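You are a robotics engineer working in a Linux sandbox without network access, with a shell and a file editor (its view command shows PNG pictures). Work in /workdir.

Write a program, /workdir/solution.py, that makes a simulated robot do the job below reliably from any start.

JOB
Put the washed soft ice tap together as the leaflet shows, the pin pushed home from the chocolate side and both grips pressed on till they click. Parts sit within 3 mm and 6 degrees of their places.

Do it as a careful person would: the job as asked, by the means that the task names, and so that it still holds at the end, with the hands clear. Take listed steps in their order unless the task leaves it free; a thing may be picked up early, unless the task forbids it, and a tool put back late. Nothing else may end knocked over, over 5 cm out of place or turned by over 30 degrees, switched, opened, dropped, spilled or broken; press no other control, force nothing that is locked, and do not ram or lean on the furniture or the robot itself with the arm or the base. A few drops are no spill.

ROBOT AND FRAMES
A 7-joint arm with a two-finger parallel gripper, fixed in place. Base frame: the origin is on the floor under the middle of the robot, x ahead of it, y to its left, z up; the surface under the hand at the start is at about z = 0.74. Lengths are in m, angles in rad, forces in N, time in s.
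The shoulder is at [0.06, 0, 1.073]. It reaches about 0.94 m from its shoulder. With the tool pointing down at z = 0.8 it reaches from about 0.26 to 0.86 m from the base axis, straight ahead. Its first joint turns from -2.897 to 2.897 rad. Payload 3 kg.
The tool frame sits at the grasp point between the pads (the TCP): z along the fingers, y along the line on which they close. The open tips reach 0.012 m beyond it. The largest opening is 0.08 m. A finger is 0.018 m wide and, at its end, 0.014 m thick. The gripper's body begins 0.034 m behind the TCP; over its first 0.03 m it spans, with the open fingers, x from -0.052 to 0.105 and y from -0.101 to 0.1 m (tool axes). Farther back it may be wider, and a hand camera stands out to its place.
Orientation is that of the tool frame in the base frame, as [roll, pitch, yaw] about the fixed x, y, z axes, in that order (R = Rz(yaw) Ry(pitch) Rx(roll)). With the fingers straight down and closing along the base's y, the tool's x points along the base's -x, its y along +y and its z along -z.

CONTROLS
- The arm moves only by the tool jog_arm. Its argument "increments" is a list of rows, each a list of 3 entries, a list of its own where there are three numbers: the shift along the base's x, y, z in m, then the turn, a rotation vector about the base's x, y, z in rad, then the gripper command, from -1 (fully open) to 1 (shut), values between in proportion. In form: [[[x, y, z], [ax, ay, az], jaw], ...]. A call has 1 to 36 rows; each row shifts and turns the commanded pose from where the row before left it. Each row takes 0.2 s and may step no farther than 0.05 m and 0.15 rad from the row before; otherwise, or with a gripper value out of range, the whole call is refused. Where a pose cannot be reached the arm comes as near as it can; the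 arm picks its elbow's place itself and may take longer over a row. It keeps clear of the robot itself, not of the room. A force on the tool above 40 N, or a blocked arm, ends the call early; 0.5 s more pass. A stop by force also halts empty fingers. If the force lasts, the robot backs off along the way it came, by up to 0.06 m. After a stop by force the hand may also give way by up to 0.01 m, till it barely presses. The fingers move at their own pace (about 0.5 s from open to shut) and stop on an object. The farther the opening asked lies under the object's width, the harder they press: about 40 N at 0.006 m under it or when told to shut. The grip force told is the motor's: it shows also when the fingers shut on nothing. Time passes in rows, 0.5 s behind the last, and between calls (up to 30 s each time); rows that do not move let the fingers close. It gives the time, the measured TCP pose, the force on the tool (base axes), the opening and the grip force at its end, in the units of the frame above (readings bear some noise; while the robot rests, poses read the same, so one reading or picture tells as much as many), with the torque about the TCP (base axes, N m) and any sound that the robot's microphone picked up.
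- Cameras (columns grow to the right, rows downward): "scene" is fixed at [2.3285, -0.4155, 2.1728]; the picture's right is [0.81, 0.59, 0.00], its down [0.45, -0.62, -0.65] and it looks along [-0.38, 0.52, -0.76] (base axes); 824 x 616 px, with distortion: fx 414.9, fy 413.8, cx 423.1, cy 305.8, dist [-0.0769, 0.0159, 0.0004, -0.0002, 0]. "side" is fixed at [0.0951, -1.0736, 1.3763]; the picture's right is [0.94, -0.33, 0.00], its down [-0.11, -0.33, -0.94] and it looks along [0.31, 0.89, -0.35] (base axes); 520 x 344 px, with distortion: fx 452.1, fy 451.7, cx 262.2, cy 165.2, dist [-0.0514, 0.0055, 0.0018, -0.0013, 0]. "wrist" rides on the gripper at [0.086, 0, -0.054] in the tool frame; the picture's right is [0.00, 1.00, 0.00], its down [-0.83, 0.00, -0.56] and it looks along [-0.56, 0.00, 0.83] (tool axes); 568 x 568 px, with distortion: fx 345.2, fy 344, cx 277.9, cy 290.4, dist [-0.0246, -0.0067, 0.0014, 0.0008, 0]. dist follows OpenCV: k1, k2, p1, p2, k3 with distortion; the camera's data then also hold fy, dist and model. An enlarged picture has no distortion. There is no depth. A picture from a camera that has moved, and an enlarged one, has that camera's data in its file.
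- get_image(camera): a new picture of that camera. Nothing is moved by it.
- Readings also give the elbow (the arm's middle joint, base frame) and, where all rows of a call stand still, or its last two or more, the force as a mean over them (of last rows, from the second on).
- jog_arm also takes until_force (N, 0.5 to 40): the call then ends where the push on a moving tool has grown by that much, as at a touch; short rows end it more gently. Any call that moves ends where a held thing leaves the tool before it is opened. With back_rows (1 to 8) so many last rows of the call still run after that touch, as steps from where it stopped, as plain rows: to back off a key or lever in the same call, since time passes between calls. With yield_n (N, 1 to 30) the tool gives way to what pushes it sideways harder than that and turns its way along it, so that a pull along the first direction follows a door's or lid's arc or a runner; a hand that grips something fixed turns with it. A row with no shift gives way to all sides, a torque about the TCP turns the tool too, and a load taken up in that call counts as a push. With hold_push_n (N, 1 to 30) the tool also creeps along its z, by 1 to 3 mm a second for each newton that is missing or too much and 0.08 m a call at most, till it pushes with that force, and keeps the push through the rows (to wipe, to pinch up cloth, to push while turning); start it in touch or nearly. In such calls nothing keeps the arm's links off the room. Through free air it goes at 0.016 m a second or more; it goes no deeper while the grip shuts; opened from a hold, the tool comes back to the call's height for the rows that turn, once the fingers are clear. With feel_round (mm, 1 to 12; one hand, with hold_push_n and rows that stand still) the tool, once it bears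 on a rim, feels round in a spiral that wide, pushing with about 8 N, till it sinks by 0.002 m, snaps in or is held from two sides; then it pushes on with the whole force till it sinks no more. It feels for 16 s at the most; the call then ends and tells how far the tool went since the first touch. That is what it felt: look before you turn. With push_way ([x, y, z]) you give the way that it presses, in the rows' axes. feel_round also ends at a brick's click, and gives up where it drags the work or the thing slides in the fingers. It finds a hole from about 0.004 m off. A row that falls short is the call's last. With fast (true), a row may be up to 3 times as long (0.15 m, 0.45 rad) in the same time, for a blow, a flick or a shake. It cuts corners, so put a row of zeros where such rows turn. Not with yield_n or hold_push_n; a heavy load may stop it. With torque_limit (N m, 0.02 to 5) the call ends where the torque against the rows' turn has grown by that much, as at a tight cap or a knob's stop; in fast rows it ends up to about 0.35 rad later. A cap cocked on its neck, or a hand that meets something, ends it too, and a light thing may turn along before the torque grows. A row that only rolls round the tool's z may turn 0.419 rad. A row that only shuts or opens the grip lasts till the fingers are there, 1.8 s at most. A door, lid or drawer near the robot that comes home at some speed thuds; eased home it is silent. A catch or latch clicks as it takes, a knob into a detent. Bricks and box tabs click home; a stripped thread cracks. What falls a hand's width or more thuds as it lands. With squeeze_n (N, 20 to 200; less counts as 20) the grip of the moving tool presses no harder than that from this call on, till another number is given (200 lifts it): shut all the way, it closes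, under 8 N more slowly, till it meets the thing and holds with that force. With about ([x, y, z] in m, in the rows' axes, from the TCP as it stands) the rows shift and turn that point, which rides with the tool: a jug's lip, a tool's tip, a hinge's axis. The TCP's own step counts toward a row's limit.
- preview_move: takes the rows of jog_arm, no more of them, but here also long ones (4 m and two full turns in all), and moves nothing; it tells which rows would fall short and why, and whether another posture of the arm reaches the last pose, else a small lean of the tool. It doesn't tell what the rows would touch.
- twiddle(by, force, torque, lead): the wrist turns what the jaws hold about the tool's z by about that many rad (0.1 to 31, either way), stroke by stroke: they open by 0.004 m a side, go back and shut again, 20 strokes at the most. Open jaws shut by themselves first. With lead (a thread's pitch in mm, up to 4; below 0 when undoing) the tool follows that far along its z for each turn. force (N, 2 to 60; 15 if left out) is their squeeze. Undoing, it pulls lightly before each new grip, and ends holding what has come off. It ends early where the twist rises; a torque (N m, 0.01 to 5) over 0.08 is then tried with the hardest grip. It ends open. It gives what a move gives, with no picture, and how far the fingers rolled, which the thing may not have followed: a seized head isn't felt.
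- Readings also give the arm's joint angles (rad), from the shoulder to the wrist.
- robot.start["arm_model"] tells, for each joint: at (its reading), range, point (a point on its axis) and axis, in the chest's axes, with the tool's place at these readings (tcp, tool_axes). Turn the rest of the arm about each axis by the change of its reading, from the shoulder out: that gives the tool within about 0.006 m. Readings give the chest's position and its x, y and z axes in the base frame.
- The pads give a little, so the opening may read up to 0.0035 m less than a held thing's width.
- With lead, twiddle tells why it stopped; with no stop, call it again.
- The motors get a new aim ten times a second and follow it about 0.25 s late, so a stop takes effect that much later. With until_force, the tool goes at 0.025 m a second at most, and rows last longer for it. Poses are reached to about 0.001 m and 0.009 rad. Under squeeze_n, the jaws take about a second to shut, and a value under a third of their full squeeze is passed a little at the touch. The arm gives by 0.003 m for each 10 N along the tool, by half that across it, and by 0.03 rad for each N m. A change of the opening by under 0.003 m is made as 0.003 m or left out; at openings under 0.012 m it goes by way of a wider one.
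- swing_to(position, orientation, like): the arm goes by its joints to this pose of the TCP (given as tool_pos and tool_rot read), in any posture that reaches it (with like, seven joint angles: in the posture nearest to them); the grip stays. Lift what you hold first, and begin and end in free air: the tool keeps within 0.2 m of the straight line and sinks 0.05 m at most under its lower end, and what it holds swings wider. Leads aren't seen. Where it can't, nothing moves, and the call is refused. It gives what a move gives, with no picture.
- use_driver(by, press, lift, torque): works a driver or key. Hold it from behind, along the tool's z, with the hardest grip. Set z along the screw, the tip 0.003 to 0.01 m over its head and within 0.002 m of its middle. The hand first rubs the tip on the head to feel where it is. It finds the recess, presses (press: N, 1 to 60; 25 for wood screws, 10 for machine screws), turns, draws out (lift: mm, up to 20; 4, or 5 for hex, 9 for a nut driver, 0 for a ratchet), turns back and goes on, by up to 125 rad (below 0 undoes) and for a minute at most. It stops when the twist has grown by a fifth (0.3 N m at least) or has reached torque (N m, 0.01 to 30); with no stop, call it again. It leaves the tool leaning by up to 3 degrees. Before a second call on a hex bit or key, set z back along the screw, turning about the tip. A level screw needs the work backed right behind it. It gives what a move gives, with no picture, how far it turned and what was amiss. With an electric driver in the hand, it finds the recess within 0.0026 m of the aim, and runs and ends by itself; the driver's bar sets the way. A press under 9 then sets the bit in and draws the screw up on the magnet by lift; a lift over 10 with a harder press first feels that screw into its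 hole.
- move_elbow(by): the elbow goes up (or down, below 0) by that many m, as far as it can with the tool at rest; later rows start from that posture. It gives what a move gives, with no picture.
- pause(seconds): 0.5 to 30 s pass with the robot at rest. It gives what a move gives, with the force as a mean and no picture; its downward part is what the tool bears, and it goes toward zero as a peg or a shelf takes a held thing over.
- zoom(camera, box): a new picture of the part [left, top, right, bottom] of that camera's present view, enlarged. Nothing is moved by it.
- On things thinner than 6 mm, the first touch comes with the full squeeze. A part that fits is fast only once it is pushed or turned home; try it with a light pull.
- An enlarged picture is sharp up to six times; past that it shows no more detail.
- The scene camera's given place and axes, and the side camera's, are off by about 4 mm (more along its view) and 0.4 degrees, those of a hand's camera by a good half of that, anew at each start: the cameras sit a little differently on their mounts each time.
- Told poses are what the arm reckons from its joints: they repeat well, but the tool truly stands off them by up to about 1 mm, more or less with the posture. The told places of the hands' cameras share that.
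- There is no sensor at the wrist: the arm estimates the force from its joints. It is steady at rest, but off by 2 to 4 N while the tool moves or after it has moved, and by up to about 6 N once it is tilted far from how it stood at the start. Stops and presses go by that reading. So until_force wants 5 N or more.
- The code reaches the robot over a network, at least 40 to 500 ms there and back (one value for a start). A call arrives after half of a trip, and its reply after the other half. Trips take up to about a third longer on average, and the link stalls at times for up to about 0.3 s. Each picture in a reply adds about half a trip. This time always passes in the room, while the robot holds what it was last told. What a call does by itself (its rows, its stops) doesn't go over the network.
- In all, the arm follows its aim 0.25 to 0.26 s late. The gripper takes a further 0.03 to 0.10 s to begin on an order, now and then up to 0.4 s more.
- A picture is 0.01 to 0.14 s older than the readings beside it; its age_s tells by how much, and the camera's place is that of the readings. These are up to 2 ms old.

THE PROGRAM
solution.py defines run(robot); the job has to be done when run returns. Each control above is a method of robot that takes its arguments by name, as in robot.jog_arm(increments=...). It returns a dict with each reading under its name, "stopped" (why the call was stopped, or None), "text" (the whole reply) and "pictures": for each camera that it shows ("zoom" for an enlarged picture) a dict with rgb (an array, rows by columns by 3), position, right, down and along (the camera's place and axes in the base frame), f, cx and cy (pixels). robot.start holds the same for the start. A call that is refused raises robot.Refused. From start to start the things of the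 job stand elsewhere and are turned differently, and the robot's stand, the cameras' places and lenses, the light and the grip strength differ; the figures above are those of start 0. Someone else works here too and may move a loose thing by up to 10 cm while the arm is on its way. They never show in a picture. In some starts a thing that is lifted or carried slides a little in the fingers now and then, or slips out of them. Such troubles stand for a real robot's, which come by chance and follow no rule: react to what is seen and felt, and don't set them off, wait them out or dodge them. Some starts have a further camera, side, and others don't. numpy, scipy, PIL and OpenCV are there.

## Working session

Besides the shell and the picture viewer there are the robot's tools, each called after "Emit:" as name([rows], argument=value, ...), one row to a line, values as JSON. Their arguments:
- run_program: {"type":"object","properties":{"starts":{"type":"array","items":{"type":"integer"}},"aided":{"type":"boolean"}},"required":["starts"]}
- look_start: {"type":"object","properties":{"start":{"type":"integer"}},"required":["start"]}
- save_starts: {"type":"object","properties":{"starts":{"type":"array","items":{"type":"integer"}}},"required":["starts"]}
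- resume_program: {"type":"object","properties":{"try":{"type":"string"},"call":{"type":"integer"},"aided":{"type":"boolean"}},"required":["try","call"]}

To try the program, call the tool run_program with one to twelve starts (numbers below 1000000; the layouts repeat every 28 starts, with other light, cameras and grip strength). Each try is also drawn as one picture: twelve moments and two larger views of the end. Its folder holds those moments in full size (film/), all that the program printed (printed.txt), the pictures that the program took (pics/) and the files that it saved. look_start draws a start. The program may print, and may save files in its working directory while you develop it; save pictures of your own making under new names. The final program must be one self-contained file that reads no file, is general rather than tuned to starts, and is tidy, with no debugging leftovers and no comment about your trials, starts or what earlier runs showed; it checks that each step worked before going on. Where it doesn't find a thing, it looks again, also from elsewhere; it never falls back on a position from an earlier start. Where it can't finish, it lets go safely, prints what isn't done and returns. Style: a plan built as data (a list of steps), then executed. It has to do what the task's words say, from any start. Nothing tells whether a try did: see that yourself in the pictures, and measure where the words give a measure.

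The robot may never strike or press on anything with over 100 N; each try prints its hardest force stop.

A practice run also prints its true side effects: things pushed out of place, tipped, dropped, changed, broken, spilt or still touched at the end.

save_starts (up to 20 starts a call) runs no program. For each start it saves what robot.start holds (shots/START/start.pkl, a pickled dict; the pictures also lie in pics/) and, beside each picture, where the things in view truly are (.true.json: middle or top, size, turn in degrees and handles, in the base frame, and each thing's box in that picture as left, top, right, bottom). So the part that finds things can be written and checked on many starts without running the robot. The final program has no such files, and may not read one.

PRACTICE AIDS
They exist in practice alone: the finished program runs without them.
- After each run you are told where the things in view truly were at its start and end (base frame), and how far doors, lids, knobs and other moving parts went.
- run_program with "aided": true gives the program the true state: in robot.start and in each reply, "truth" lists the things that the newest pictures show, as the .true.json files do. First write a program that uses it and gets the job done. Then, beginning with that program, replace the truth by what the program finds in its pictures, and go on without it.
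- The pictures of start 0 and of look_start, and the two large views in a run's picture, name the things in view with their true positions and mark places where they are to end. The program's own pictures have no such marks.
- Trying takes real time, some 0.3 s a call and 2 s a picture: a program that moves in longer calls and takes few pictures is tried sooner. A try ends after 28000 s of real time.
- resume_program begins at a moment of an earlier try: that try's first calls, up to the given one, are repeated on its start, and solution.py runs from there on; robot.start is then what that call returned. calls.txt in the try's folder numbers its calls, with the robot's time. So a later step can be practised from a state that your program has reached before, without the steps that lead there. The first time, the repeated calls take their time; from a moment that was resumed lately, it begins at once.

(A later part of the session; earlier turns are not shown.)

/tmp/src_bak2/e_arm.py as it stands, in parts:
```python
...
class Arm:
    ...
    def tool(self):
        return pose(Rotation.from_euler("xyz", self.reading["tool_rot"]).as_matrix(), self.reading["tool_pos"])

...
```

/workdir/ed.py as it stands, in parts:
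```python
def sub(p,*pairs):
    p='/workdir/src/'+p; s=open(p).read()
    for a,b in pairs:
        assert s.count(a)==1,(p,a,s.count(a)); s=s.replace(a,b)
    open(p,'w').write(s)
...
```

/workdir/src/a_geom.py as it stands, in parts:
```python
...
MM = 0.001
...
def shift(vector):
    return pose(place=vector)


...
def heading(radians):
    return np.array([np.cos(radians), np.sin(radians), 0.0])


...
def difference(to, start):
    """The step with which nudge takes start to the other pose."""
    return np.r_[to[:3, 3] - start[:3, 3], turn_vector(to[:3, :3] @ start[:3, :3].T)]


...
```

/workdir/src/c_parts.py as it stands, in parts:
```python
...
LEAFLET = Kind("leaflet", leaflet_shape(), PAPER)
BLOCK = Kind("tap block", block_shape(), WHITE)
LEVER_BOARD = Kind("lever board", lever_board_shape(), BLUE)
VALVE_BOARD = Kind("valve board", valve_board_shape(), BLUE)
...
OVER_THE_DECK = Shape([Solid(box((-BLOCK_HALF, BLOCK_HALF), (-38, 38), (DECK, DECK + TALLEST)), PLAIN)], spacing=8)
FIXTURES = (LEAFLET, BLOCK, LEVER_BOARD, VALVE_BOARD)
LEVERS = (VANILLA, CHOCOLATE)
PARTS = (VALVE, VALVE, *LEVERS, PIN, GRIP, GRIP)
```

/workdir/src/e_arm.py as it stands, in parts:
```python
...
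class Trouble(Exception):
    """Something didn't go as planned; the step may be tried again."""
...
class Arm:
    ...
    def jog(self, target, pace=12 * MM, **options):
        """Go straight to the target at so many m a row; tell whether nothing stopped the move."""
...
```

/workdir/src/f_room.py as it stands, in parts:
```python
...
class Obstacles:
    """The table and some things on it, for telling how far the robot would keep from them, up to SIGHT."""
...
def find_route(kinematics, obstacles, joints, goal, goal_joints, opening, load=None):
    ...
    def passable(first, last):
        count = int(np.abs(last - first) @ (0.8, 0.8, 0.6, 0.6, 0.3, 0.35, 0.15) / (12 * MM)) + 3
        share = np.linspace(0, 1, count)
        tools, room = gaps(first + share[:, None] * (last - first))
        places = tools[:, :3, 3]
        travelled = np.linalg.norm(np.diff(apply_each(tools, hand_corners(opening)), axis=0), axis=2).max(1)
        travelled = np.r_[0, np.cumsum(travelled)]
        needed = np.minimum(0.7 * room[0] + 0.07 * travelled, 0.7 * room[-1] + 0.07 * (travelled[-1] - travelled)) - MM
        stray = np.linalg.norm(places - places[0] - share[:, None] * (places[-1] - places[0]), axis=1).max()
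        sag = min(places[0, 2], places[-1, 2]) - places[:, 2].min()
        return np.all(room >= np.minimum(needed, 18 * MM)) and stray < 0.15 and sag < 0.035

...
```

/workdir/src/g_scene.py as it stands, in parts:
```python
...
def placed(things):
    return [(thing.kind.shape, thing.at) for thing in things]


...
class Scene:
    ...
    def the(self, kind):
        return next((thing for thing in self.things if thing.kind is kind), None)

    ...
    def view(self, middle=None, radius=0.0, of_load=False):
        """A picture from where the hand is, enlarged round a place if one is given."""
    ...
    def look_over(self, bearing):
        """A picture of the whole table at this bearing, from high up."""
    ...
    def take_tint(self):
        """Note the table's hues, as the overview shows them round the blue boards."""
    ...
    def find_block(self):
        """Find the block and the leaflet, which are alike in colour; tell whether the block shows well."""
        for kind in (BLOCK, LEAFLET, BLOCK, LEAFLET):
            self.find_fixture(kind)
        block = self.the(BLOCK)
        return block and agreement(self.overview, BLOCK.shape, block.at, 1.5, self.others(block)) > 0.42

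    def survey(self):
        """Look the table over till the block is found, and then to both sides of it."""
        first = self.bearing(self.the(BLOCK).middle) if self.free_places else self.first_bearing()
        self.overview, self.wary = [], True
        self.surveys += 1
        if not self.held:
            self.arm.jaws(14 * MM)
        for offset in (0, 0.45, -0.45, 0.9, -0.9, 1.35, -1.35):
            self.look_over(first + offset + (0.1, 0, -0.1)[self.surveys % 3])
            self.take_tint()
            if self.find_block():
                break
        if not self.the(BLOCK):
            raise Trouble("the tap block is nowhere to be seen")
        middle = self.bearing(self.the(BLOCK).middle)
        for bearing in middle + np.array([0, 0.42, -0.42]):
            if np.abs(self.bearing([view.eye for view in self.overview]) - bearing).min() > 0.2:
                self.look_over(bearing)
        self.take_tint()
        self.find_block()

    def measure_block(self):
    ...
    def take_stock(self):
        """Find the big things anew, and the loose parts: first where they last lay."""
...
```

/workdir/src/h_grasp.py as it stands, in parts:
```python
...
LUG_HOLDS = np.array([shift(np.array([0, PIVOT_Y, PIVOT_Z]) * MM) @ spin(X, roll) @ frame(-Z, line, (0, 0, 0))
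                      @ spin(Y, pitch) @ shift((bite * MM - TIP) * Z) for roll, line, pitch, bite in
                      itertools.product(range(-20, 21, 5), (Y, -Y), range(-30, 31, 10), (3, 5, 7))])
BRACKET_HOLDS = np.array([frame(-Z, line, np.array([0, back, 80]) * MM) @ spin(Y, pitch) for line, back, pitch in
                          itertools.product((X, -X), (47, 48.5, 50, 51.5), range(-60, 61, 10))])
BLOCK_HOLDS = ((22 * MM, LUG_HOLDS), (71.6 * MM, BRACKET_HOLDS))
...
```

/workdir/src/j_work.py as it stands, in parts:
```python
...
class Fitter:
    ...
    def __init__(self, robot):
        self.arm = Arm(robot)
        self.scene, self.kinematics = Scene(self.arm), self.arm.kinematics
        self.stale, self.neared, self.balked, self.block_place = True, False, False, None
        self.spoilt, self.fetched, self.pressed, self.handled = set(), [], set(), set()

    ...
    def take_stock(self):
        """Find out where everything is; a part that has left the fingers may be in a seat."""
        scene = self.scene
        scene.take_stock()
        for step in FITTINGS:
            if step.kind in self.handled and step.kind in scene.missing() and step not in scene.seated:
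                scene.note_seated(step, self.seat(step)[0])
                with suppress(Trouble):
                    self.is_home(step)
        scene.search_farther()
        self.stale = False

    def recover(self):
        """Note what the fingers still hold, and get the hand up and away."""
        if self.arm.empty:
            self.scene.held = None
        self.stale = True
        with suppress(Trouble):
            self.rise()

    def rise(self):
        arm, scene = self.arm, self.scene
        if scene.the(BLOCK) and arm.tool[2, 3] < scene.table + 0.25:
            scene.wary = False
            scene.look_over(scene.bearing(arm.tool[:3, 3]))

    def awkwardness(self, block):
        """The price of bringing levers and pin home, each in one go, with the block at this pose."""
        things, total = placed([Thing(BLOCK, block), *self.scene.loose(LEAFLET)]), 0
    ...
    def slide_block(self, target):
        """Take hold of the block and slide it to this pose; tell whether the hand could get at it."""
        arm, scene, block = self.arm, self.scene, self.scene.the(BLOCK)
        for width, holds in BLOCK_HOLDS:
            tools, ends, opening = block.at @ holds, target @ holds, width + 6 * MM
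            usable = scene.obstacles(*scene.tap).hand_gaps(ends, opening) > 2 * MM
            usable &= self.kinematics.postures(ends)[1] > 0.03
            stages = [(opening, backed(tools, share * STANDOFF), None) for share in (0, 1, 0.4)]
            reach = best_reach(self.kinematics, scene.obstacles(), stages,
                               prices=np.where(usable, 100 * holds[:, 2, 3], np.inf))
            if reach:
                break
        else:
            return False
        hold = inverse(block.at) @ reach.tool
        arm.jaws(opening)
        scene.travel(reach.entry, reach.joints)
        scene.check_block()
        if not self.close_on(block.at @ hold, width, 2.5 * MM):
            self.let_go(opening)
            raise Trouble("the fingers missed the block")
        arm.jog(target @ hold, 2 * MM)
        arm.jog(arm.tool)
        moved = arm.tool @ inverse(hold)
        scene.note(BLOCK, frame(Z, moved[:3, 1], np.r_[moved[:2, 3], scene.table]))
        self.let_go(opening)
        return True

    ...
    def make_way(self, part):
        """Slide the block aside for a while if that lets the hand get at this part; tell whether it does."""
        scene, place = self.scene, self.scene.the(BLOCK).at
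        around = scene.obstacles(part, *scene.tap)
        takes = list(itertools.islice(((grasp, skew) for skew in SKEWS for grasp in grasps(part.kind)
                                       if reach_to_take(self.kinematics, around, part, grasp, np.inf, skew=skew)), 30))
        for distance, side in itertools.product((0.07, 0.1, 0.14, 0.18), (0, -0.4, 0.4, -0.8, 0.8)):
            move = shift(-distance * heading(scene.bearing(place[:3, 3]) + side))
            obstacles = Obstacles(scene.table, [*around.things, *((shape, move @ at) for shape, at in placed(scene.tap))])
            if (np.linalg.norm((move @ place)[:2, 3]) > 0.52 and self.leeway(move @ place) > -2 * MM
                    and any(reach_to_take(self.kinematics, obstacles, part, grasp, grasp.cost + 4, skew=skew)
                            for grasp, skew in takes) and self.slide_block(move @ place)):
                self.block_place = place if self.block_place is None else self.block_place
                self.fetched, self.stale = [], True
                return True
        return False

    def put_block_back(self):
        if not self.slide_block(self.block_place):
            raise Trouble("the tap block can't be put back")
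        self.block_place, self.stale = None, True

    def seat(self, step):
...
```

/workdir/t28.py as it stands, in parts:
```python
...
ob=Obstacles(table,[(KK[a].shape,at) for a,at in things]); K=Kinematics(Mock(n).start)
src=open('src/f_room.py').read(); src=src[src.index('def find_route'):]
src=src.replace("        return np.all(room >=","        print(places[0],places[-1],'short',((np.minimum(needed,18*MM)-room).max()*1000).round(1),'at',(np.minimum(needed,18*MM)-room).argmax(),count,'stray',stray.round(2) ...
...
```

```bash
cd /workdir; cat src/h_grasp.py; cat tail_spy.py; cat viz.py
```

```text
# ---------------------------------------------------------------- choosing grasps

TIP = 11.5 * MM
SEEN_AHEAD = 80 * MM  # the hand's camera sees no farther along the tool's x
STANDOFF, RETREAT, LIFT = 65 * MM, 45 * MM, 45 * MM
SPINS = np.array([spin(Z, degrees) for degrees in range(0, 360, 10)])


@dataclass(frozen=True, eq=False)
class Grasp:
    """The tool's pose in a part's frame, the part's width there, and the price of this hold."""
    tool: np.ndarray
    width: float
    cost: float


@dataclass(frozen=True, eq=False)
class Reach:
    """A pose for the tool, the free pose from which it gets there, the posture in that one, and their price.

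    Where the jaws come askew, they turn the part as they shut. A part under a ledge is drawn out, not lifted.
    """
    tool: np.ndarray
    entry: np.ndarray
    joints: np.ndarray
    opening: float
    cost: float
    askew: bool = False
    drawn: bool = False


LEVER_HOLDS = (((0, 0, 48), Z, (X, -X), 14, 4, 0), ((0, 0, 36), Z, (X, -X), 14, 4, 0.4),
               ((0, 0, 0), Z, (X, -X), 18, 4, 0.8), ((0, 0, 47), Z, (Y, -Y), 12, 5, 0.3),
               ((0, 0, 27), Z, (Y, -Y), 12, 5, 0.6), ((0, 25, -5.4), Y, (Z, -Z), 10.8, 5, 0.8))
HOLDS = {  # place, the part's length there, lines for the jaws, width, half the height of a flat face (mm), price
    VALVE: [((0, 0, height), Z, (Y,), 24, 0, cost) for height, cost in ((72.5, 0), (36, 0.5), (14, 0.8))],
    VANILLA: LEVER_HOLDS,
    CHOCOLATE: LEVER_HOLDS,
    PIN: [((0, 0, height), Z, (Y,), width, 0, cost)
          for height, width, cost in ((-12, 18, 0), (-16, 18, 0.3), (18, 6, 0.8), (38, 6, 0.8), (58, 6, 1))],
    GRIP: [((0, 0, 17), Z, (Y,), 24.5, 0, 0), ((0, 0, 12), Z, (Y,), 24.5, 0, 0.3),
           ((0, 0, 13.8), X, (Z, -Z), 27.6, 3, 1)]}
LUG_HOLDS = np.array([shift(np.array([0, PIVOT_Y, PIVOT_Z]) * MM) @ spin(X, roll) @ frame(-Z, line, (0, 0, 0))
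                      @ spin(Y, pitch) @ shift((bite * MM - TIP) * Z) for roll, line, pitch, bite in
                      itertools.product(range(-20, 21, 5), (Y, -Y), range(-30, 31, 10), (3, 5, 7))])
BRACKET_HOLDS = np.array([frame(-Z, line, np.array([0, back, 80]) * MM) @ spin(Y, pitch) for line, back, pitch in
                          itertools.product((X, -X), (47, 48.5, 50, 51.5), range(-60, 61, 10))])
BLOCK_HOLDS = ((22 * MM, LUG_HOLDS), (71.6 * MM, BRACKET_HOLDS))
SKEWS = (0, 18, 35, 55)


def backed(tools, distance):
    return tools @ shift(-distance * Z)


@lru_cache(maxsize=None)
def grasps(kind):
    """All ways to hold a part, best first: pitched about the jaws' line, with the tips more or less past its axis."""
    found = []
    for place, length, lines, width, flat, cost in HOLDS[kind]:
        for line, pitch, bite in itertools.product(lines, range(0, 360, 15), (9.5, 7, 4.5, 2, -0.5)):
            tool = frame(length, line, np.array(place) * MM) @ spin(Y, pitch) @ shift((bite * MM - TIP) * Z)
            shallow = max(9.5 - bite - flat - 3 * abs(np.sin(np.radians(2 * pitch))), 0)
            cloud = apply(inverse(tool), kind.shape.cloud)
            if shallow < 8 and hand_distance(cloud, width * MM) > -0.7 * MM and hand_distance(cloud, 0, False) > 4 * MM:
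                unseen = cloud[:, 0].max() > SEEN_AHEAD
                found.append(Grasp(tool, width * MM, cost + 0.03 * shallow ** 2 + 0.03 * (9.5 - bite) + 2.5 * unseen))
    return sorted(found, key=lambda grasp: grasp.cost)


def spun(kind, at):
    """The poses in which a part looks the same."""
    return at @ SPINS if kind.turned else at[None]


def lean_cost(tools):
    """The price of leaning the tool; it may not point upward."""
    lean = np.arccos(np.clip(-tools[..., 2, 2], -1, 1))
    return np.where(lean < 1.6, 0.4 * lean ** 2 + 0.2 * lean ** 4, np.inf)


def best_reach(kinematics, obstacles, stages, limit=np.inf, prices=0.0):
    """The cheapest of some straight runs of the tool that is clear and within reach, or None.

    Each stage gives the jaws' opening, one pose of each run and a load: first where it works, then where it begins.
    """
    tools = np.stack([poses for _, poses, _ in stages])
    costs, room = lean_cost(tools[0]) + prices, np.full(tools.shape[1], SIGHT)
    alive = np.flatnonzero((costs < limit) & np.all([kinematics.within_reach(poses) for poses in tools], 0))
    for (opening, _, load), poses in zip(stages, tools):
        if len(alive):
            room[alive] = np.minimum(room[alive], obstacles.hand_gaps(poses[alive], opening, load))
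            alive = alive[(room[alive] > 1.2 * MM) & (costs[alive] + room_cost(room[alive]) < limit)]
    if not len(alive):
        return None
    costs = costs[alive] + room_cost(room[alive])
    working, margins = kinematics.postures(tools[0, alive])
    alive, costs, working = alive[margins > 0.08], costs[margins > 0.08], working[margins > 0.08]
    if not len(alive):
        return None
    joints, reached = kinematics.solve(tools[:, alive].reshape(-1, 4, 4), np.tile(working, (len(tools), 1)), rounds=12)
    usable = reached & (obstacles.link_gaps(*kinematics.forward(joints)[1:]) > 0)
    margins = np.where(usable, kinematics.margin(joints), -1).reshape(len(tools), -1).min(0)
    costs = np.where(margins > 0.08, costs + 12 * np.maximum(0.4 - margins, 0) ** 2 + working[:, 2] ** 4, np.inf)
    k = costs.argmin()
    if costs[k] >= limit:
        return None
    return Reach(tools[0, alive[k]], tools[1, alive[k]], joints[len(alive) + k], stages[0][0], costs[k])


def room_cost(room):
    return 0.02 * np.maximum(7 - room / MM, 0) ** 2


def askew(tools, degrees):
    """Those poses that point down, with the jaws' line levelled, and turned about the vertical by up to this angle."""
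    level = [nudge(tool, np.r_[0, 0, 0, tool[2, 1] * np.cross(Z, tool[:3, 1])]) for tool in tools
             if tool[2, 2] < -0.25 and abs(tool[2, 1]) < 0.5]
    return np.array([nudge(tool, np.r_[0, 0, 0, side * np.radians(degrees) * Z]) for tool in level
                     for side in (1, 0, -1)]).reshape(-1, 4, 4)


def reach_to_take(kinematics, obstacles, thing, grasp, limit, end=None, skew=0):
    """Grasp a part and lift it; or bring it straight to the given end and draw the opened hand back."""
    tools = spun(thing.kind, thing.at) @ grasp.tool
    cloud, span = apply(inverse(grasp.tool), thing.kind.shape.cloud[::4]), grasp.width
    if skew:
        tools = askew(tools, skew)
        span = span / np.cos(np.radians(skew)) + 18 * MM * np.tan(np.radians(skew))
    for slack, drawn, price in [(8 * MM, False, 0), (4 * MM, False, 0.5)] + [(4 * MM, True, 1.5)] * (skew > 0):
        opening = min(span + 2 * slack, WIDEST)
        if skew:
            points = apply(thing.at, thing.kind.shape.cloud[::2])
            prices = [0 if hand_distance(apply(inverse(tool), points), opening) > MM else np.inf for tool in tools]
        stages = [(opening, tools, None), (opening, backed(tools, STANDOFF), None),
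                  (opening, backed(tools, STANDOFF / 3), None), (grasp.width, tools, None)]
        if drawn:
            stages += [(grasp.width, backed(tools, share * STANDOFF), cloud) for share in (0.5, 1)]
        elif end is None:
            stages += [(grasp.width, shift(share * LIFT * Z) @ tools, cloud) for share in (0.6, 1)]
        else:
            ends = spun(thing.kind, end) @ grasp.tool
            stages += [(grasp.width, ends, None), (opening, ends, None), (opening, backed(ends, RETREAT), None)]
        reach = len(tools) and best_reach(kinematics, obstacles, stages, limit - price, np.array(prices) if skew else 0)
        if reach:
            return replace(reach, cost=reach.cost + price, askew=skew > 0, drawn=drawn)
    return None


def reach_to_put(kinematics, obstacles, ends, run, grasp, limit=np.inf):
    """Bring a held part by this straight run to one of the poses, and draw the opened hand back."""
    tools, opening = ends @ grasp.tool, grasp.width + 8 * MM
    stages = [(opening, tools, None), *((grasp.width, shift(-share * run) @ tools, None) for share in (1, 0.6, 0.3)),
              (opening, backed(tools, RETREAT / 2), None), (opening, backed(tools, RETREAT), None)]
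    return best_reach(kinematics, obstacles, stages, limit)


def plan_move(kinematics, obstacles, thing, holds, ends, run, limit=np.inf, skew=0):
    """The cheapest grasp with which a part can be taken and brought to one of the poses, with both reaches; or None."""
    starts, best = spun(thing.kind, thing.at), None
    bounds = [(lean_cost(starts @ grasp.tool).min(), lean_cost(ends @ grasp.tool).min()) for grasp in holds]
    for grasp, (taking, putting) in sorted(zip(holds, bounds), key=lambda pair: pair[0].cost + sum(pair[1])):
        if grasp.cost + taking + putting >= limit - 0.2:
            break
        take = reach_to_take(kinematics, obstacles, thing, grasp, limit - grasp.cost - putting, skew=skew)
        put = take and reach_to_put(kinematics, obstacles, ends, run, grasp, limit - grasp.cost - take.cost)
        if put:
            best, limit = (grasp, take, put), grasp.cost + take.cost + put.cost
    return best

import pickle, time, builtins
np.set_printoptions(precision=2, suppress=True, linewidth=200)
LOG = open('log.txt', 'w')
def log(*a): builtins.print(*a, file=LOG, flush=True)
class Spy:
    def __init__(s, robot):
        s.r, s.start, s.Refused, s.truth, s.n = robot, robot.start, robot.Refused, [], 0
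        s.note(robot.start)
    def note(s, o):
        for t in o.get('truth') or []:
            s.truth = [u for u in s.truth if not (u['name'] == t['name'] and np.linalg.norm(np.subtract(u['centre'], t['centre'])) < 0.004)] + [t]
    def __getattr__(s, name):
        def call(**k):
            try: o = getattr(s.r, name)(**k)
            except s.Refused as e:
                log('   REFUSED', name, e); raise
            s.note(o); s.n += 1; s.last = o
            if 'tool_pos' in o and name not in ('zoom', 'get_image'):
                extra = {a: b for a, b in k.items() if a not in ('increments', 'position', 'orientation', 'like')}
                log(f"   {s.n} {o['time_s']:.0f}s {name[:5]} {len(k.get('increments', []))} {extra or ''} p{np.array(o['tool_pos']) * 1000} F{np.array(o['force']).round(1)} w{o['grip_width'] * 1000:.1f} g{o['grasp_force']:.0f}", o['stopped'] or '', {a: b for a, b in o.items() if a not in s.start and a not in ('truth','mean force') and 'joints allow' not in a} or '')
            return o
        return call
KINDS={'draw valve':VALVE,'vanilla lever':VANILLA,'chocolate lever':CHOCOLATE,'pivot pin':PIN,'lever grip':GRIP}
from dev import *
ALL={k.name:k for k in (*FIXTURES,*PARTS)}
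def load_scene(f,n):
    D=pickle.load(open(f,'rb')); F=Fitter(Mock(n%28)); sc=F.scene
    sc.things=[Thing(ALL[k],at) for k,at in D['things']]; sc.table=D['table']; sc.wary=False; F.stale=False
    sc.seated={FITTINGS[k]:sc.things[v] for k,v in D['seated'].items()}; sc.free_places=D['free']
    sc.arm.reading=dict(sc.arm.reading); sc.arm.reading['joint angles']=list(D['joints'])
    return F,sc
def hand_solids(opening):
    out=[s.corners+Y*opening/2 for s in FINGER]; out+=[c*(1,-1,1) for c in out]; return out+[s.corners for s in PALM]
def draw(sc,centre,tools=(),S=700,side=False,size=600,label='',mark=(),opening=0.03,postures=()):
    im=np.full((size,size,3),255,np.uint8); R=spin(Z,-np.degrees(sc.bearing(centre)))
    def px(p):
        c=apply(R,np.atleast_2d(p)-centre)
        return (np.c_[size/2+c[:,0]*S,size*0.7-c[:,2]*S] if side else np.c_[size/2-c[:,1]*S,size/2-c[:,0]*S]).astype(np.int32)
    for t in sc.things:
        for so in t.kind.shape.solids: cv2.polylines(im,[cv2.convexHull(px(apply(t.at,so.corners)))],True,(0,0,255) if t in mark else (0,0,0),1)
    for T in tools:
        for c in hand_solids(opening): cv2.polylines(im,[cv2.convexHull(px(apply(T,c)))],True,(255,0,0),1)
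    for q in postures: cv2.polylines(im,[px(sc.kinematics.forward(q)[1][0])],False,(0,150,0),2)
    cv2.putText(im,label,(5,size-10),0,0.7,(255,0,0),2); return im
```

```bash
cd /workdir; head -24 runs/029_start15/log.txt | cut -c1-200; echo; grep -n "SLIDE_BLOCK\|MAKE_WAY\|PUT_BLOCK\|TROUBLE\|stop" runs/029_start15/log.txt | cut -c1-220
```

```text
SURVEY cpu1
   1 1s jog_a 1  p[  39.8  554.9 1080.7] F[0.  0.1 0. ] w14.3 g0  
   2 4s swing 0  p[ 387.   473.5 1120.6] F[0.3 0.6 0.1] w14.3 g0  
   4 8s swing 0  p[ 151.   568.6 1121.5] F[0.4 0.1 0.7] w14.3 g0  
   6 12s swing 0  p[ 562.1  283.1 1121.8] F[-0.2 -1.3  1. ] w14.3 g0  
   8 18s swing 0  p[-106.8  550.2 1121.8] F[0.8 0.  0.3] w14.3 g0  
   10 25s swing 0  p[ 460.1  206.9 1080.1] F[-0.7  0.1 -0.1] w14.3 g0  
   11 27s swing 0  p[ 633.8   38.2 1122.1] F[ 0.3  0.1 -0.3] w14.3 g0  
   13 36s swing 0  p[  87.1  449.7 1080.1] F[0.1 0.3 0. ] w14.3 g0  
   REFUSED swing_to it found no way there; nothing moved
   14 54s jog_a 30 {'until_force': 15} p[-329.5  423.7 1121.8] F[ 0.7  0.  -0.4] w14.3 g0  
   16 63s swing 0  p[ 206.5  425.9 1080.2] F[-0.2  0.  -0.5] w14.3 g0  
   17 66s swing 0  p[ 504.2   69.3 1079.5] F[0.  0.5 0. ] w14.3 g0  
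   18 68s swing 0  p[ 592.4 -216.7 1121.1] F[ 0.1 -1.   1.2] w14.3 g0  
MEASURE_BLOCK cpu34
TROUBLE in measure_block: no place to look from
RECOVER cpu34
SURVEY cpu34
   20 82s jog_a 1  p[ 592.4 -216.5 1121.2] F[ 0.2 -0.6  1.1] w14.3 g0  
   21 85s swing 0  p[ 432.5  438.1 1121.3] F[ 0.  -0.1  0. ] w14.3 g0  
   23 88s swing 0  p[ 166.2  566.2 1121.4] F[-0.4 -0.7  0.6] w14.3 g0  
   25 90s swing 0  p[ 553.1  298.3 1122. ] F[-0.3 -1.  -0.8] w14.3 g0  
MEASURE_BLOCK cpu38
   27 96s swing 0  p[501.1 613.8 973. ] F[ 0.4 -0.6 -0.6] w14.3 g0  

16:TROUBLE in measure_block: no place to look from
139:SLIDE_BLOCK cpu85
175:TROUBLE in put: injected drop
308:TROUBLE in put: injected drop
364:MAKE_WAY cpu145
365:SLIDE_BLOCK cpu147
434:MAKE_WAY cpu176
435:SLIDE_BLOCK cpu179
524:   385 842s jog_a 20 {'until_force': 6} p[439.4 302.1 777.7] F[ 1.7 -1.2  0.9] w10.9 g22 stopped in row 15: the force on the tool changed by as much as was asked; the commanded pose now lies on the row's line, as far
533:PUT_BLOCK_BACK cpu212
534:SLIDE_BLOCK cpu212
615:   456 998s jog_a 20 {'until_force': 6} p[315.1 468.6 802. ] F[ 3.3 -0.3  0.8] w13.3 g23 stopped in row 16: the force on the tool changed by as much as was asked; the commanded pose now lies on the row's line, as far
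707:TROUBLE in put: injected drop
777:TROUBLE in is_home: the pin isn't in its seat
869:TROUBLE in pick: the pin is nowhere to be seen
939:TROUBLE in is_home: the pin isn't in its seat
1022:MAKE_WAY cpu387
1023:SLIDE_BLOCK cpu391
1031:   733 1594s jog_a 36  p[446.2 553.9 819.5] F[-9.3 -1.7  3.4] w0.0 g18 stopped in row 22: the held thing left the tool; the commanded pose is now the measured one {'stopped in row 22': 'the held thing left the tool;
1124:PUT_BLOCK_BACK cpu428
1125:SLIDE_BLOCK cpu428
1132:   805 1752s jog_a 21  p[479.6 552.  818.4] F[ 0.7 -1.7  2.4] w72.2 g23 stopped in row 12: the force on the tool passed its limit at 40 N (the readings are from after the stop); the commanded pose is now the measure
1133:   806 1754s jog_a 1  p[479.6 552.1 818.4] F[ 0.1 -0.4  2.1] w77.2 g0  {'stops so far': '1, the hardest at 40 N'}
1134:   807 1756s jog_a 9  p[469.2 541.3 860.3] F[0.3 0.6 0.9] w77.2 g0  {'stops so far': '1, the hardest at 40 N'}
1137:   808 1757s jog_a 1  p[469.3 541.3 860.4] F[0.3 0.7 0.9] w14.3 g0  {'stops so far': '1, the hardest at 40 N'}
1139:   809 1767s swing 0  p[ 407.1  459.  1120.9] F[-0.3 -0.5  1.1] w14.3 g0  {'stops so far': '1, the hardest at 40 N'}
1141:   811 1768s jog_a 1  p[ 407.2  459.1 1121.1] F[-0.2 -0.4  1.3] w14.3 g0  {'stops so far': '1, the hardest at 40 N'}
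1142:   812 1769s swing 0  p[ 412.7  454.  1121. ] F[-0.4 -0.6  1. ] w14.3 g0  {'stops so far': '1, the hardest at 40 N'}
1143:   814 1772s swing 0  p[ 196.6  558.6 1120.8] F[0.  0.7 1.8] w14.3 g0  {'stops so far': '1, the hardest at 40 N'}
1144:   816 1775s swing 0  p[ 568.8  271.3 1120.8] F[0.5 0.1 1.9] w14.3 g0  {'stops so far': '1, the hardest at 40 N'}
1146:   818 1780s swing 0  p[486.4 559.2 972. ] F[-0.7 -0.8  1.9] w14.3 g0  {'stops so far': '1, the hardest at 40 N'}
1147:   820 1786s swing 0  p[540.6 613.6 971.9] F[0.3 0.4 2.5] w14.3 g0  {'stops so far': '1, the hardest at 40 N'}
1148:   822 1789s swing 0  p[541.3 558.8 972. ] F[-0.2  0.4  2.6] w14.3 g0  {'stops so far': '1, the hardest at 40 N'}
1149:   824 1794s swing 0  p[486.3 613.8 972.3] F[-0.2  0.4  1.5] w14.3 g0  {'stops so far': '1, the hardest at 40 N'}
1150:   826 1797s swing 0  p[446.6 519.5 983.4] F[ 0.6 -0.3  2.6] w14.3 g0  {'stops so far': '1, the hardest at 40 N'}
1151:   827 1798s swing 0  p[446.2 519.3 943.6] F[0.5 0.6 1.9] w14.3 g0  {'stops so far': '1, the hardest at 40 N'}
1153:   829 1802s swing 0  p[296.1 442.  899.9] F[-0.4  0.   2.4] w14.3 g0  {'stops so far': '1, the hardest at 40 N'}
1157:   831 1807s swing 0  p[343.7 473.6 900.3] F[-0.7 -0.7  0.6] w14.3 g0  {'stops so far': '1, the hardest at 40 N'}
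1163:   833 1812s swing 0  p[418.2 684.3 900.4] F[-1.1 -0.4  2.3] w14.3 g0  {'stops so far': '1, the hardest at 40 N'}
1165:   835 1817s swing 0  p[363.  673.5 940.9] F[ 0.5 -0.1  2.2] w14.3 g0  {'stops so far': '1, the hardest at 40 N'}
1166:   836 1818s swing 0  p[362.9 673.7 900.8] F[-0.5 -0.3  2.3] w14.3 g0  {'stops so far': '1, the hardest at 40 N'}
1170:   838 1821s swing 0  p[110.9 757.7 899.8] F[-0.4  0.1  1.6] w14.3 g0  {'stops so far': '1, the hardest at 40 N'}
1172:   840 1826s swing 0  p[181.  756.7 891.5] F[-0.4  0.   2. ] w14.3 g0  {'stops so far': '1, the hardest at 40 N'}
1179:   842 1828s jog_a 1  p[181.  756.7 891.5] F[-0.4  0.   1.9] w34.1 g0  {'stops so far': '1, the hardest at 40 N'}
1180:   843 1833s swing 0  p[243.9 447.8 821.1] F[0.2 0.8 2.9] w34.1 g0  {'stops so far': '1, the hardest at 40 N'}
1182:   845 1835s jog_a 9 {'until_force': 10} p[251.3 450.3 786.5] F[0.3 0.5 1.8] w34.1 g0  {'stops so far': '1, the hardest at 40 N'}
1183:   846 1840s jog_a 20 {'until_force': 8} p[256.9 451.3 757.1] F[-1.3  0.   1.6] w34.1 g0  {'stops so far': '1, the hardest at 40 N'}
1184:   847 1841s jog_a 1  p[256.8 451.2 757.2] F[-1.3  0.   1.8] w17.0 g24  {'stops so far': '1, the hardest at 40 N'}
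1185:   848 1844s jog_a 12 {'until_force': 15} p[257.2 451.1 802.4] F[-0.2  0.1  1.4] w17.0 g23  {'stops so far': '1, the hardest at 40 N'}
1189:   850 1846s swing 0  p[256.6 450.9 892.1] F[-0.3  0.7  1.4] w16.7 g23  {'stops so far': '1, the hardest at 40 N'}
1191:   851 1854s jog_a 36 {'until_force': 15} p[317.5 568.6 886.5] F[ 0.6 -0.1  1.2] w16.7 g22  {'stops so far': '1, the hardest at 40 N'}
1192:   852 1862s jog_a 36 {'until_force': 15} p[365.3 675.4 867.7] F[ 0.3 -0.9  0.2] w16.7 g23  {'stops so far': '1, the hardest at 40 N'}
1193:   853 1867s jog_a 22 {'until_force': 15} p[386.2 732.  853.2] F[ 1.2 -0.2 -0.3] w16.7 g23  {'stops so far': '1, the hardest at 40 N'}
1198:   856 1869s jog_a 3 {'until_force': 10} p[389.2 726.  853.2] F[ 1.6 -0.2  0.6] w16.7 g23  {'stops so far': '1, the hardest at 40 N'}
1200:   857 1870s jog_a 1  p[389.  726.  852.9] F[ 1.6 -0.2  0.6] w16.7 g23  {'stops so far': '1, the hardest at 40 N'}
1202:   858 1878s jog_a 36 {'until_force': 8} p[414.9 701.4 852.8] F[ 1.4 -0.4 -0.4] w16.7 g23  {'stops so far': '1, the hardest at 40 N'}
1203:   859 1885s jog_a 36 {'until_force': 8} p[441.5 676.2 852.9] F[ 1.3  0.8 -0.2] w16.7 g23  {'stops so far': '1, the hardest at 40 N'}
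1204:   860 1893s jog_a 36 {'until_force': 8} p[467.8 651.3 852.4] F[0.9 0.7 0.3] w16.7 g23  {'stops so far': '1, the hardest at 40 N'}
1205:   861 1896s jog_a 9 {'until_force': 8} p[473.7 645.8 852.9] F[0.3 0.8 0.6] w16.7 g23  {'stops so far': '1, the hardest at 40 N'}
1207:   862 1897s jog_a 1  p[473.7 645.8 852.9] F[0.7 0.6 0.8] w25.7 g0  {'stops so far': '1, the hardest at 40 N'}
1208:   863 1899s jog_a 9  p[439.4 625.4 874.2] F[1.5 0.4 1.5] w25.7 g0  {'stops so far': '1, the hardest at 40 N'}
1210:   864 1900s swing 0  p[439.  625.5 964.4] F[1.  0.2 1.2] w25.7 g0  {'stops so far': '1, the hardest at 40 N'}
1211:   865 1904s swing 0  p[500.  654.3 961.2] F[0.3 0.1 0.9] w25.7 g0  {'stops so far': '1, the hardest at 40 N'}
1217:   867 1906s jog_a 1  p[500.  654.3 961.4] F[0.3 0.  0.9] w40.9 g0  {'stops so far': '1, the hardest at 40 N'}
1218:   868 1913s swing 0  p[166.4 773.8 817. ] F[-1.5 -0.3  2.1] w40.9 g0  {'stops so far': '1, the hardest at 40 N'}
1220:   870 1915s jog_a 9 {'until_force': 10} p[150.7 775.3 786.1] F[-1.6 -1.   2.2] w40.9 g0  {'stops so far': '1, the hardest at 40 N'}
1221:   871 1920s jog_a 20 {'until_force': 8} p[137.2 776.5 759.5] F[-1.2 -1.4  2.7] w40.9 g0  {'stops so far': '1, the hardest at 40 N'}
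1222:   872 1921s jog_a 1  p[137.2 776.5 759.5] F[-1.3 -1.4  2.6] w23.6 g23  {'stops so far': '1, the hardest at 40 N'}
1223:   873 1924s jog_a 12 {'until_force': 15} p[137.2 776.6 804.8] F[-0.1 -1.2  1.6] w23.6 g22  {'stops so far': '1, the hardest at 40 N'}
1227:   875 1929s swing 0  p[ 363.1  470.5 1000.8] F[-0.9 -1.4  1.4] w23.6 g23  {'stops so far': '1, the hardest at 40 N'}
1228:   876 1932s swing 0  p[553.  579.2 961.9] F[-0.5 -2.6  1.6] w23.6 g23  {'stops so far': '1, the hardest at 40 N'}
1233:   879 1934s jog_a 7 {'until_force': 10} p[553.5 578.6 942.2] F[ 0.5 -2.8  2.7] w23.6 g23  {'stops so far': '1, the hardest at 40 N'}
1235:   880 1935s jog_a 1  p[553.5 578.6 942.2] F[ 0.6 -2.8  2.8] w23.6 g23  {'stops so far': '1, the hardest at 40 N'}
1237:   881 1940s jog_a 24 {'until_force': 32} p[555.1 578.3 926.7] F[-0.8 -3.6 15.8] w23.6 g23  {'heard': 'snap', 'stops so far': '1, the hardest at 40 N'}
1238:   882 1941s jog_a 1  p[554.3 578.2 926.7] F[ 0.7 -1.7  3.1] w23.6 g24  {'stops so far': '1, the hardest at 40 N'}
1240:   883 1942s jog_a 1  p[553.4 578.1 926.6] F[ 0.3 -1.6  1.8] w32.5 g0  {'stops so far': '1, the hardest at 40 N'}
1241:   884 1944s jog_a 9  p[581.3 551.1 949.7] F[-0.4 -1.   2.1] w32.5 g0  {'stops so far': '1, the hardest at 40 N'}
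1243:   885 1946s swing 0  p[581.3 550.9 989.8] F[-0.7 -2.   1.9] w32.5 g0  {'stops so far': '1, the hardest at 40 N'}
1244:   886 1948s swing 0  p[ 567.1  575.9 1031. ] F[-0.3  1.1  2.8] w32.5 g0  {'stops so far': '1, the hardest at 40 N'}
1250:   888 1952s jog_a 1  p[ 567.3  575.8 1031. ] F[-0.4  1.   2.8] w40.6 g0  {'stops so far': '1, the hardest at 40 N'}
1251:   889 1958s swing 0  p[389.  684.1 913. ] F[0.  1.  1.9] w40.6 g0  {'stops so far': '1, the hardest at 40 N'}
1252:   890 1959s swing 0  p[389.3 684.8 823.4] F[ 0.3 -0.2  1.3] w40.6 g0  {'stops so far': '1, the hardest at 40 N'}
1254:   892 1962s jog_a 9 {'until_force': 10} p[390.4 683.6 788.9] F[-0.7  0.4  2.4] w40.6 g0  {'stops so far': '1, the hardest at 40 N'}
1255:   893 1967s jog_a 20 {'until_force': 8} p[391.3 683.  758.3] F[-1.   0.3  1.9] w40.6 g0  {'stops so far': '1, the hardest at 40 N'}
1256:   894 1968s jog_a 1  p[391.3 683.1 758.5] F[-0.9  0.4  2.2] w23.6 g23  {'stops so far': '1, the hardest at 40 N'}
1257:   895 1971s jog_a 12 {'until_force': 15} p[391.6 682.9 803.4] F[0.1 0.5 1.7] w23.6 g23  {'stops so far': '1, the hardest at 40 N'}
1261:   897 1973s swing 0  p[365.4 628.5 883.9] F[-1.1  0.3  2.6] w23.6 g23  {'stops so far': '1, the hardest at 40 N'}
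1262:   898 1978s swing 0  p[357.2 389.7 787.9] F[0.4 0.  3. ] w23.6 g23  {'stops so far': '1, the hardest at 40 N'}
1266:   900 1981s jog_a 8 {'until_force': 8} p[357.6 389.7 766.2] F[-0.3  0.9  1.4] w23.6 g23  {'stops so far': '1, the hardest at 40 N'}
1267:   901 1985s jog_a 18 {'until_force': 6} p[357.2 389.6 758.8] F[-0.6 -0.2  3.2] w23.6 g22 stopped in row 15: the force on the tool changed by as much as was asked; the commanded pose now lies on the row's line, as f
1268:   902 1986s jog_a 1  p[357.2 389.6 758.8] F[-0.5 -0.1  2.3] w32.5 g0  {'stops so far': '1, the hardest at 40 N'}
1269:   903 1988s jog_a 9  p[357.9 388.5 803.6] F[0.3 0.3 2.8] w32.5 g0  {'stops so far': '1, the hardest at 40 N'}
1271:   904 1990s swing 0  p[386.  376.8 901. ] F[0.3 1.3 1.6] w32.5 g0  {'stops so far': '1, the hardest at 40 N'}
1273:   906 1994s swing 0  p[331.3 387.7 900.9] F[0.4 0.5 2.4] w32.5 g0  {'stops so far': '1, the hardest at 40 N'}
1278:   908 1996s jog_a 1  p[331.2 387.9 901. ] F[0.5 0.5 2.3] w40.6 g0  {'stops so far': '1, the hardest at 40 N'}
1279:   909 1999s swing 0  p[315.8 416.2 806.8] F[0.7 1.8 1.3] w40.6 g0  {'stops so far': '1, the hardest at 40 N'}
1281:   911 2002s jog_a 9 {'until_force': 10} p[333.1 402.9 781.8] F[0.3 1.8 1.5] w40.6 g0  {'stops so far': '1, the hardest at 40 N'}
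1282:   912 2006s jog_a 20 {'until_force': 8} p[350.  390.6 759.3] F[0.1 1.3 1.8] w40.6 g0  {'stops so far': '1, the hardest at 40 N'}
1283:   913 2007s jog_a 1  p[349.9 390.6 759.5] F[0.2 1.4 2.5] w23.6 g23  {'stops so far': '1, the hardest at 40 N'}
1284:   914 2010s jog_a 12 {'until_force': 15} p[349.5 390.5 804.4] F[0.7 0.9 0.9] w23.6 g23  {'stops so far': '1, the hardest at 40 N'}
1288:   916 2013s swing 0  p[391.1 451.4 911.3] F[1.3 1.2 2.1] w23.6 g23  {'stops so far': '1, the hardest at 40 N'}
1289:   917 2015s swing 0  p[505.8 618.  963. ] F[0.8 0.5 1.7] w23.6 g23  {'stops so far': '1, the hardest at 40 N'}
1294:   920 2018s jog_a 7 {'until_force': 10} p[505.1 617.5 942.6] F[0.8 1.4 1.7] w23.6 g23  {'stops so far': '1, the hardest at 40 N'}
1297:   921 2023s jog_a 24 {'until_force': 32} p[505.6 618.3 929.1] F[ 1.2 -0.2 15.7] w23.6 g23  {'stops so far': '1, the hardest at 40 N'}
1298:   922 2024s jog_a 1  p[504.9 617.4 930. ] F[0.7 0.2 2.7] w23.6 g23  {'stops so far': '1, the hardest at 40 N'}
1299:   923 2029s jog_a 23 {'until_force': 32} p[506.  618.2 923.6] F[ 1.9 -0.4 24.3] w23.9 g23  {'heard': 'snap', 'stops so far': '1, the hardest at 40 N'}
1300:   924 2030s jog_a 2  p[504.8 617.2 923.1] F[2.2 0.7 1.8] w23.6 g23  {'stops so far': '1, the hardest at 40 N'}
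1302:   925 2031s jog_a 1  p[504.8 617.1 923. ] F[1.8 0.5 0.8] w32.5 g0  {'stops so far': '1, the hardest at 40 N'}
1303:   926 2033s jog_a 9  p[487.8 591.2 955.4] F[1.1 1.  0.4] w32.5 g0  {'stops so far': '1, the hardest at 40 N'}
1305:   927 2036s swing 0  p[ 478.3  592.4 1020.1] F[0.  0.1 2.7] w32.5 g0  {'stops so far': '1, the hardest at 40 N'}
1310:   929 2038s swing 0  p[449.5 624.6 956.4] F[0.2 0.  2.4] w32.5 g0  {'stops so far': '1, the hardest at 40 N'}
1315:   931 2040s swing 0  p[ 508.2  569.  1025.2] F[0.5 0.4 1.7] w32.5 g0  {'stops so far': '1, the hardest at 40 N'}
```

```bash
cd /workdir; cp -r src /tmp/src_bak8
cat > /tmp/e1.py <<'E'
from ed import *
sub('f_room.py',
("""        needed = np.minimum(0.7 * room[0] + 0.07 * travelled, 0.7 * room[-1] + 0.07 * (travelled[-1] - travelled)) - MM
""","""        ends = np.minimum(room, 0.7 * room)[[0, -1]] - MM
        needed = np.minimum(ends[0] + 0.07 * travelled, ends[1] + 0.07 * (travelled[-1] - travelled))
"""))
sub('g_scene.py',
("""            self.take_tint()
            if self.find_block():
                break
        if not self.the(BLOCK):
            raise Trouble("the tap block is nowhere to be seen")
        middle = self.bearing(self.the(BLOCK).middle)
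        for bearing in middle + np.array([0, 0.42, -0.42]):
            if np.abs(self.bearing([view.eye for view in self.overview]) - bearing).min() > 0.2:
                self.look_over(bearing)
""","""            self.take_tint()
            if self.overview and self.find_block():
                break
        if not (self.overview and self.the(BLOCK)):
            raise Trouble("the tap block is nowhere to be seen")
        middle = self.bearing(self.the(BLOCK).middle)
        for bearing in middle + np.array([0, 0.42, -0.42]):
            if np.abs(self.bearing([view.eye for view in self.overview]) - bearing).min() > 0.2:
                self.look_over(bearing)
        if abs(self.bearing(self.arm.tool[:3, 3]) - middle) > 0.7:
            self.look_over(middle)
"""))
sub('j_work.py',
("""        scene = self.scene
        scene.take_stock()
""","""        scene = self.scene
        self.rise()
        scene.take_stock()
"""),
("""        self.stale = True
        with suppress(Trouble):
            self.rise()

    def rise(self):
        arm, scene = self.arm, self.scene
        if scene.the(BLOCK) and arm.tool[2, 3] < scene.table + 0.25:
            scene.wary = False
            scene.look_over(scene.bearing(arm.tool[:3, 3]))
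""","""        self.stale = True

    def rise(self):
        \"\"\"Get the hand up from among the things; where no route is clear, by feel.\"\"\"
        arm, scene = self.arm, self.scene
        scene.wary = False
        for _ in range(2):
            if scene.the(BLOCK) and arm.tool[2, 3] < scene.table + 0.25:
                scene.look_over(scene.bearing(arm.tool[:3, 3]))
            if arm.tool[2, 3] < scene.table + 0.25:
                arm.jog(shift(0.05 * Z - 0.02 * heading(scene.bearing(arm.tool[:3, 3]))) @ arm.aim, until_force=8)
"""),
('''        """Note what the fingers still hold, and get the hand up and away."""''','''        """Note what the fingers still hold, and that all else is in doubt."""'''),
("""            obstacles = Obstacles(scene.table, [*around.things, *((shape, move @ at) for shape, at in placed(scene.tap))])
""","""            moved = [(shape, move @ at) for shape, at in placed(scene.tap)]
            obstacles = Obstacles(scene.table, around.things + moved)
"""),
("""                self.fetched, self.stale = [], True
                return True
""","""                self.fetched, self.stale, self.shoves = [], True, 0
                return True
"""),
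("""        if not self.slide_block(self.block_place):
            raise Trouble("the tap block can't be put back")
        self.block_place, self.stale = None, True
""","""        \"\"\"Slide the block back to its place, unless it is there or a few tries have got it as near as they can.\"\"\"
        self.shoves += 1
        off = np.linalg.norm(difference(self.block_place, self.scene.the(BLOCK).at)[:3])
        self.stale = off > 5 * MM and self.shoves < 4 and self.slide_block(self.block_place)
        if not self.stale:
            self.block_place = None
"""),
("""        self.stale, self.neared, self.balked, self.block_place = True, False, False, None
""","""        self.stale, self.neared, self.balked, self.block_place, self.shoves = True, False, False, None, 0
"""),
("""        arm.jog(target @ hold, 2 * MM)
        arm.jog(arm.tool)
""","""        arm.jog(shift(relief * Z) @ arm.aim)
        arm.jog(shift(relief * Z) @ target @ hold, 2 * MM)
        arm.jog(shift(-relief * Z) @ arm.aim)
        arm.jog(arm.tool)
"""),
("for width, holds in BLOCK_HOLDS:","for width, holds, relief in BLOCK_HOLDS:"))
sub('h_grasp.py',("BLOCK_HOLDS = ((22 * MM, LUG_HOLDS), (71.6 * MM, BRACKET_HOLDS))",
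 "BLOCK_HOLDS = ((22 * MM, LUG_HOLDS, 0), (71.6 * MM, BRACKET_HOLDS, 2 * MM))  # width, poses, lift to ease the slide"))
sub('c_parts.py',("FIXTURES = (LEAFLET, BLOCK, LEVER_BOARD, VALVE_BOARD)\n",""))
E
python3 /tmp/e1.py; head -20 dev.py; cat src/a_geom.py | sed -n 1,75p
```

```text
import glob,json,pickle,time,sys,os
for _f in sorted(glob.glob('/workdir/src/[a-y]_*.py')): exec(compile(open(_f).read(),_f,'exec'))
from mont import mont
np.set_printoptions(precision=2,suppress=True,linewidth=200)
def loadpic(f):
    d=json.load(open(f[:-4]+'.json')); d['rgb']=cv2.imread(f)[:,:,::-1].copy(); return d
def overlay(view,things,scale=1,flip=True,col=(0,255,0)):
    im=cv2.resize(view.rgb[:,:,::-1],None,fx=scale,fy=scale,interpolation=cv2.INTER_CUBIC).copy()
    for shape,at in things:
        p,w,o,c=shape.lines(at,view.eye,view.blockers)
        for u in (view.project(p)+0.5)*scale-0.5:
            if abs(u).max()<5000: cv2.circle(im,(int(round(u[0]*16)),int(round(u[1]*16))),14,col,-1,cv2.LINE_AA,4)
    return im[::-1,::-1].copy() if flip else im
def tpose(c,yaw,mid): return shift(c)@spin(Z,yaw)@shift(-np.array(mid))

PAL=np.array([(255,255,255),(150,150,150),(0,230,255),(20,70,150),(255,0,255),(0,0,255),(200,100,0),(60,110,60),(0,0,0),(0,0,0)],np.uint8)
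def classim(v,flip=True):
    c=v.colours.copy(); c[STEEL]*=0.8; c[RED]*=1.1; c[PLAIN]=0.5; c[PAPER]=0; im=PAL[c.argmax(0)]
    return im[::-1,::-1].copy() if flip else im
def M(o): return pose(Rotation.from_euler('xyz',o['tool_rot']).as_matrix(),o['tool_pos'])
"""Puts the soft ice tap together: valves, levers, pin and grips, in the leaflet's order.

Things are found by laying their models on the hand camera's pictures. Each part is taken with a grasp that also suits
its seat, or else is first set down on the table and taken anew. It is pushed home by feel, and then looked at.
"""
import itertools
from contextlib import suppress
from dataclasses import dataclass, replace
from functools import cached_property, lru_cache

import cv2
import numpy as np
from scipy.spatial import ConvexHull, cKDTree
from scipy.spatial.transform import Rotation

# ---------------------------------------------------------------- geometry

MM = 0.001
X, Y, Z = np.eye(3)


def unit(v):
    v = np.asarray(v, float)
    return v / np.maximum(np.linalg.norm(v, axis=-1, keepdims=True), 1e-12)


def turn(vector):
    return Rotation.from_rotvec(vector).as_matrix()


def turn_vector(matrix):
    return Rotation.from_matrix(matrix).as_rotvec()


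def cross_matrix(vector):
    return np.cross(np.eye(3), vector)


def angle(a, b):
    return np.arccos(np.clip(np.sum(unit(a) * unit(b), -1), -1, 1))


def pose(rotation=np.eye(3), place=(0, 0, 0)):
    matrix = np.eye(4)
    matrix[:3, :3], matrix[:3, 3] = rotation, place
    return matrix


def shift(vector):
    return pose(place=vector)


def spin(axis, degrees):
    return pose(turn(np.asarray(axis) * np.radians(degrees)))


def inverse(matrix):
    return np.linalg.inv(matrix)


def apply(matrix, points):
    return np.asarray(points) @ matrix[:3, :3].T + matrix[:3, 3]


def apply_each(matrices, points):
    """The points as each of the poses carries them."""
    return points @ matrices[:, :3, :3].transpose(0, 2, 1) + matrices[:, None, :3, 3]


def frame(z, y, place):
    """The pose with this z axis whose y axis comes nearest to the given one."""
    z = unit(z)
    x = unit(np.cross(y, z))
    return pose(np.column_stack([x, np.cross(z, x), z]), place)
```

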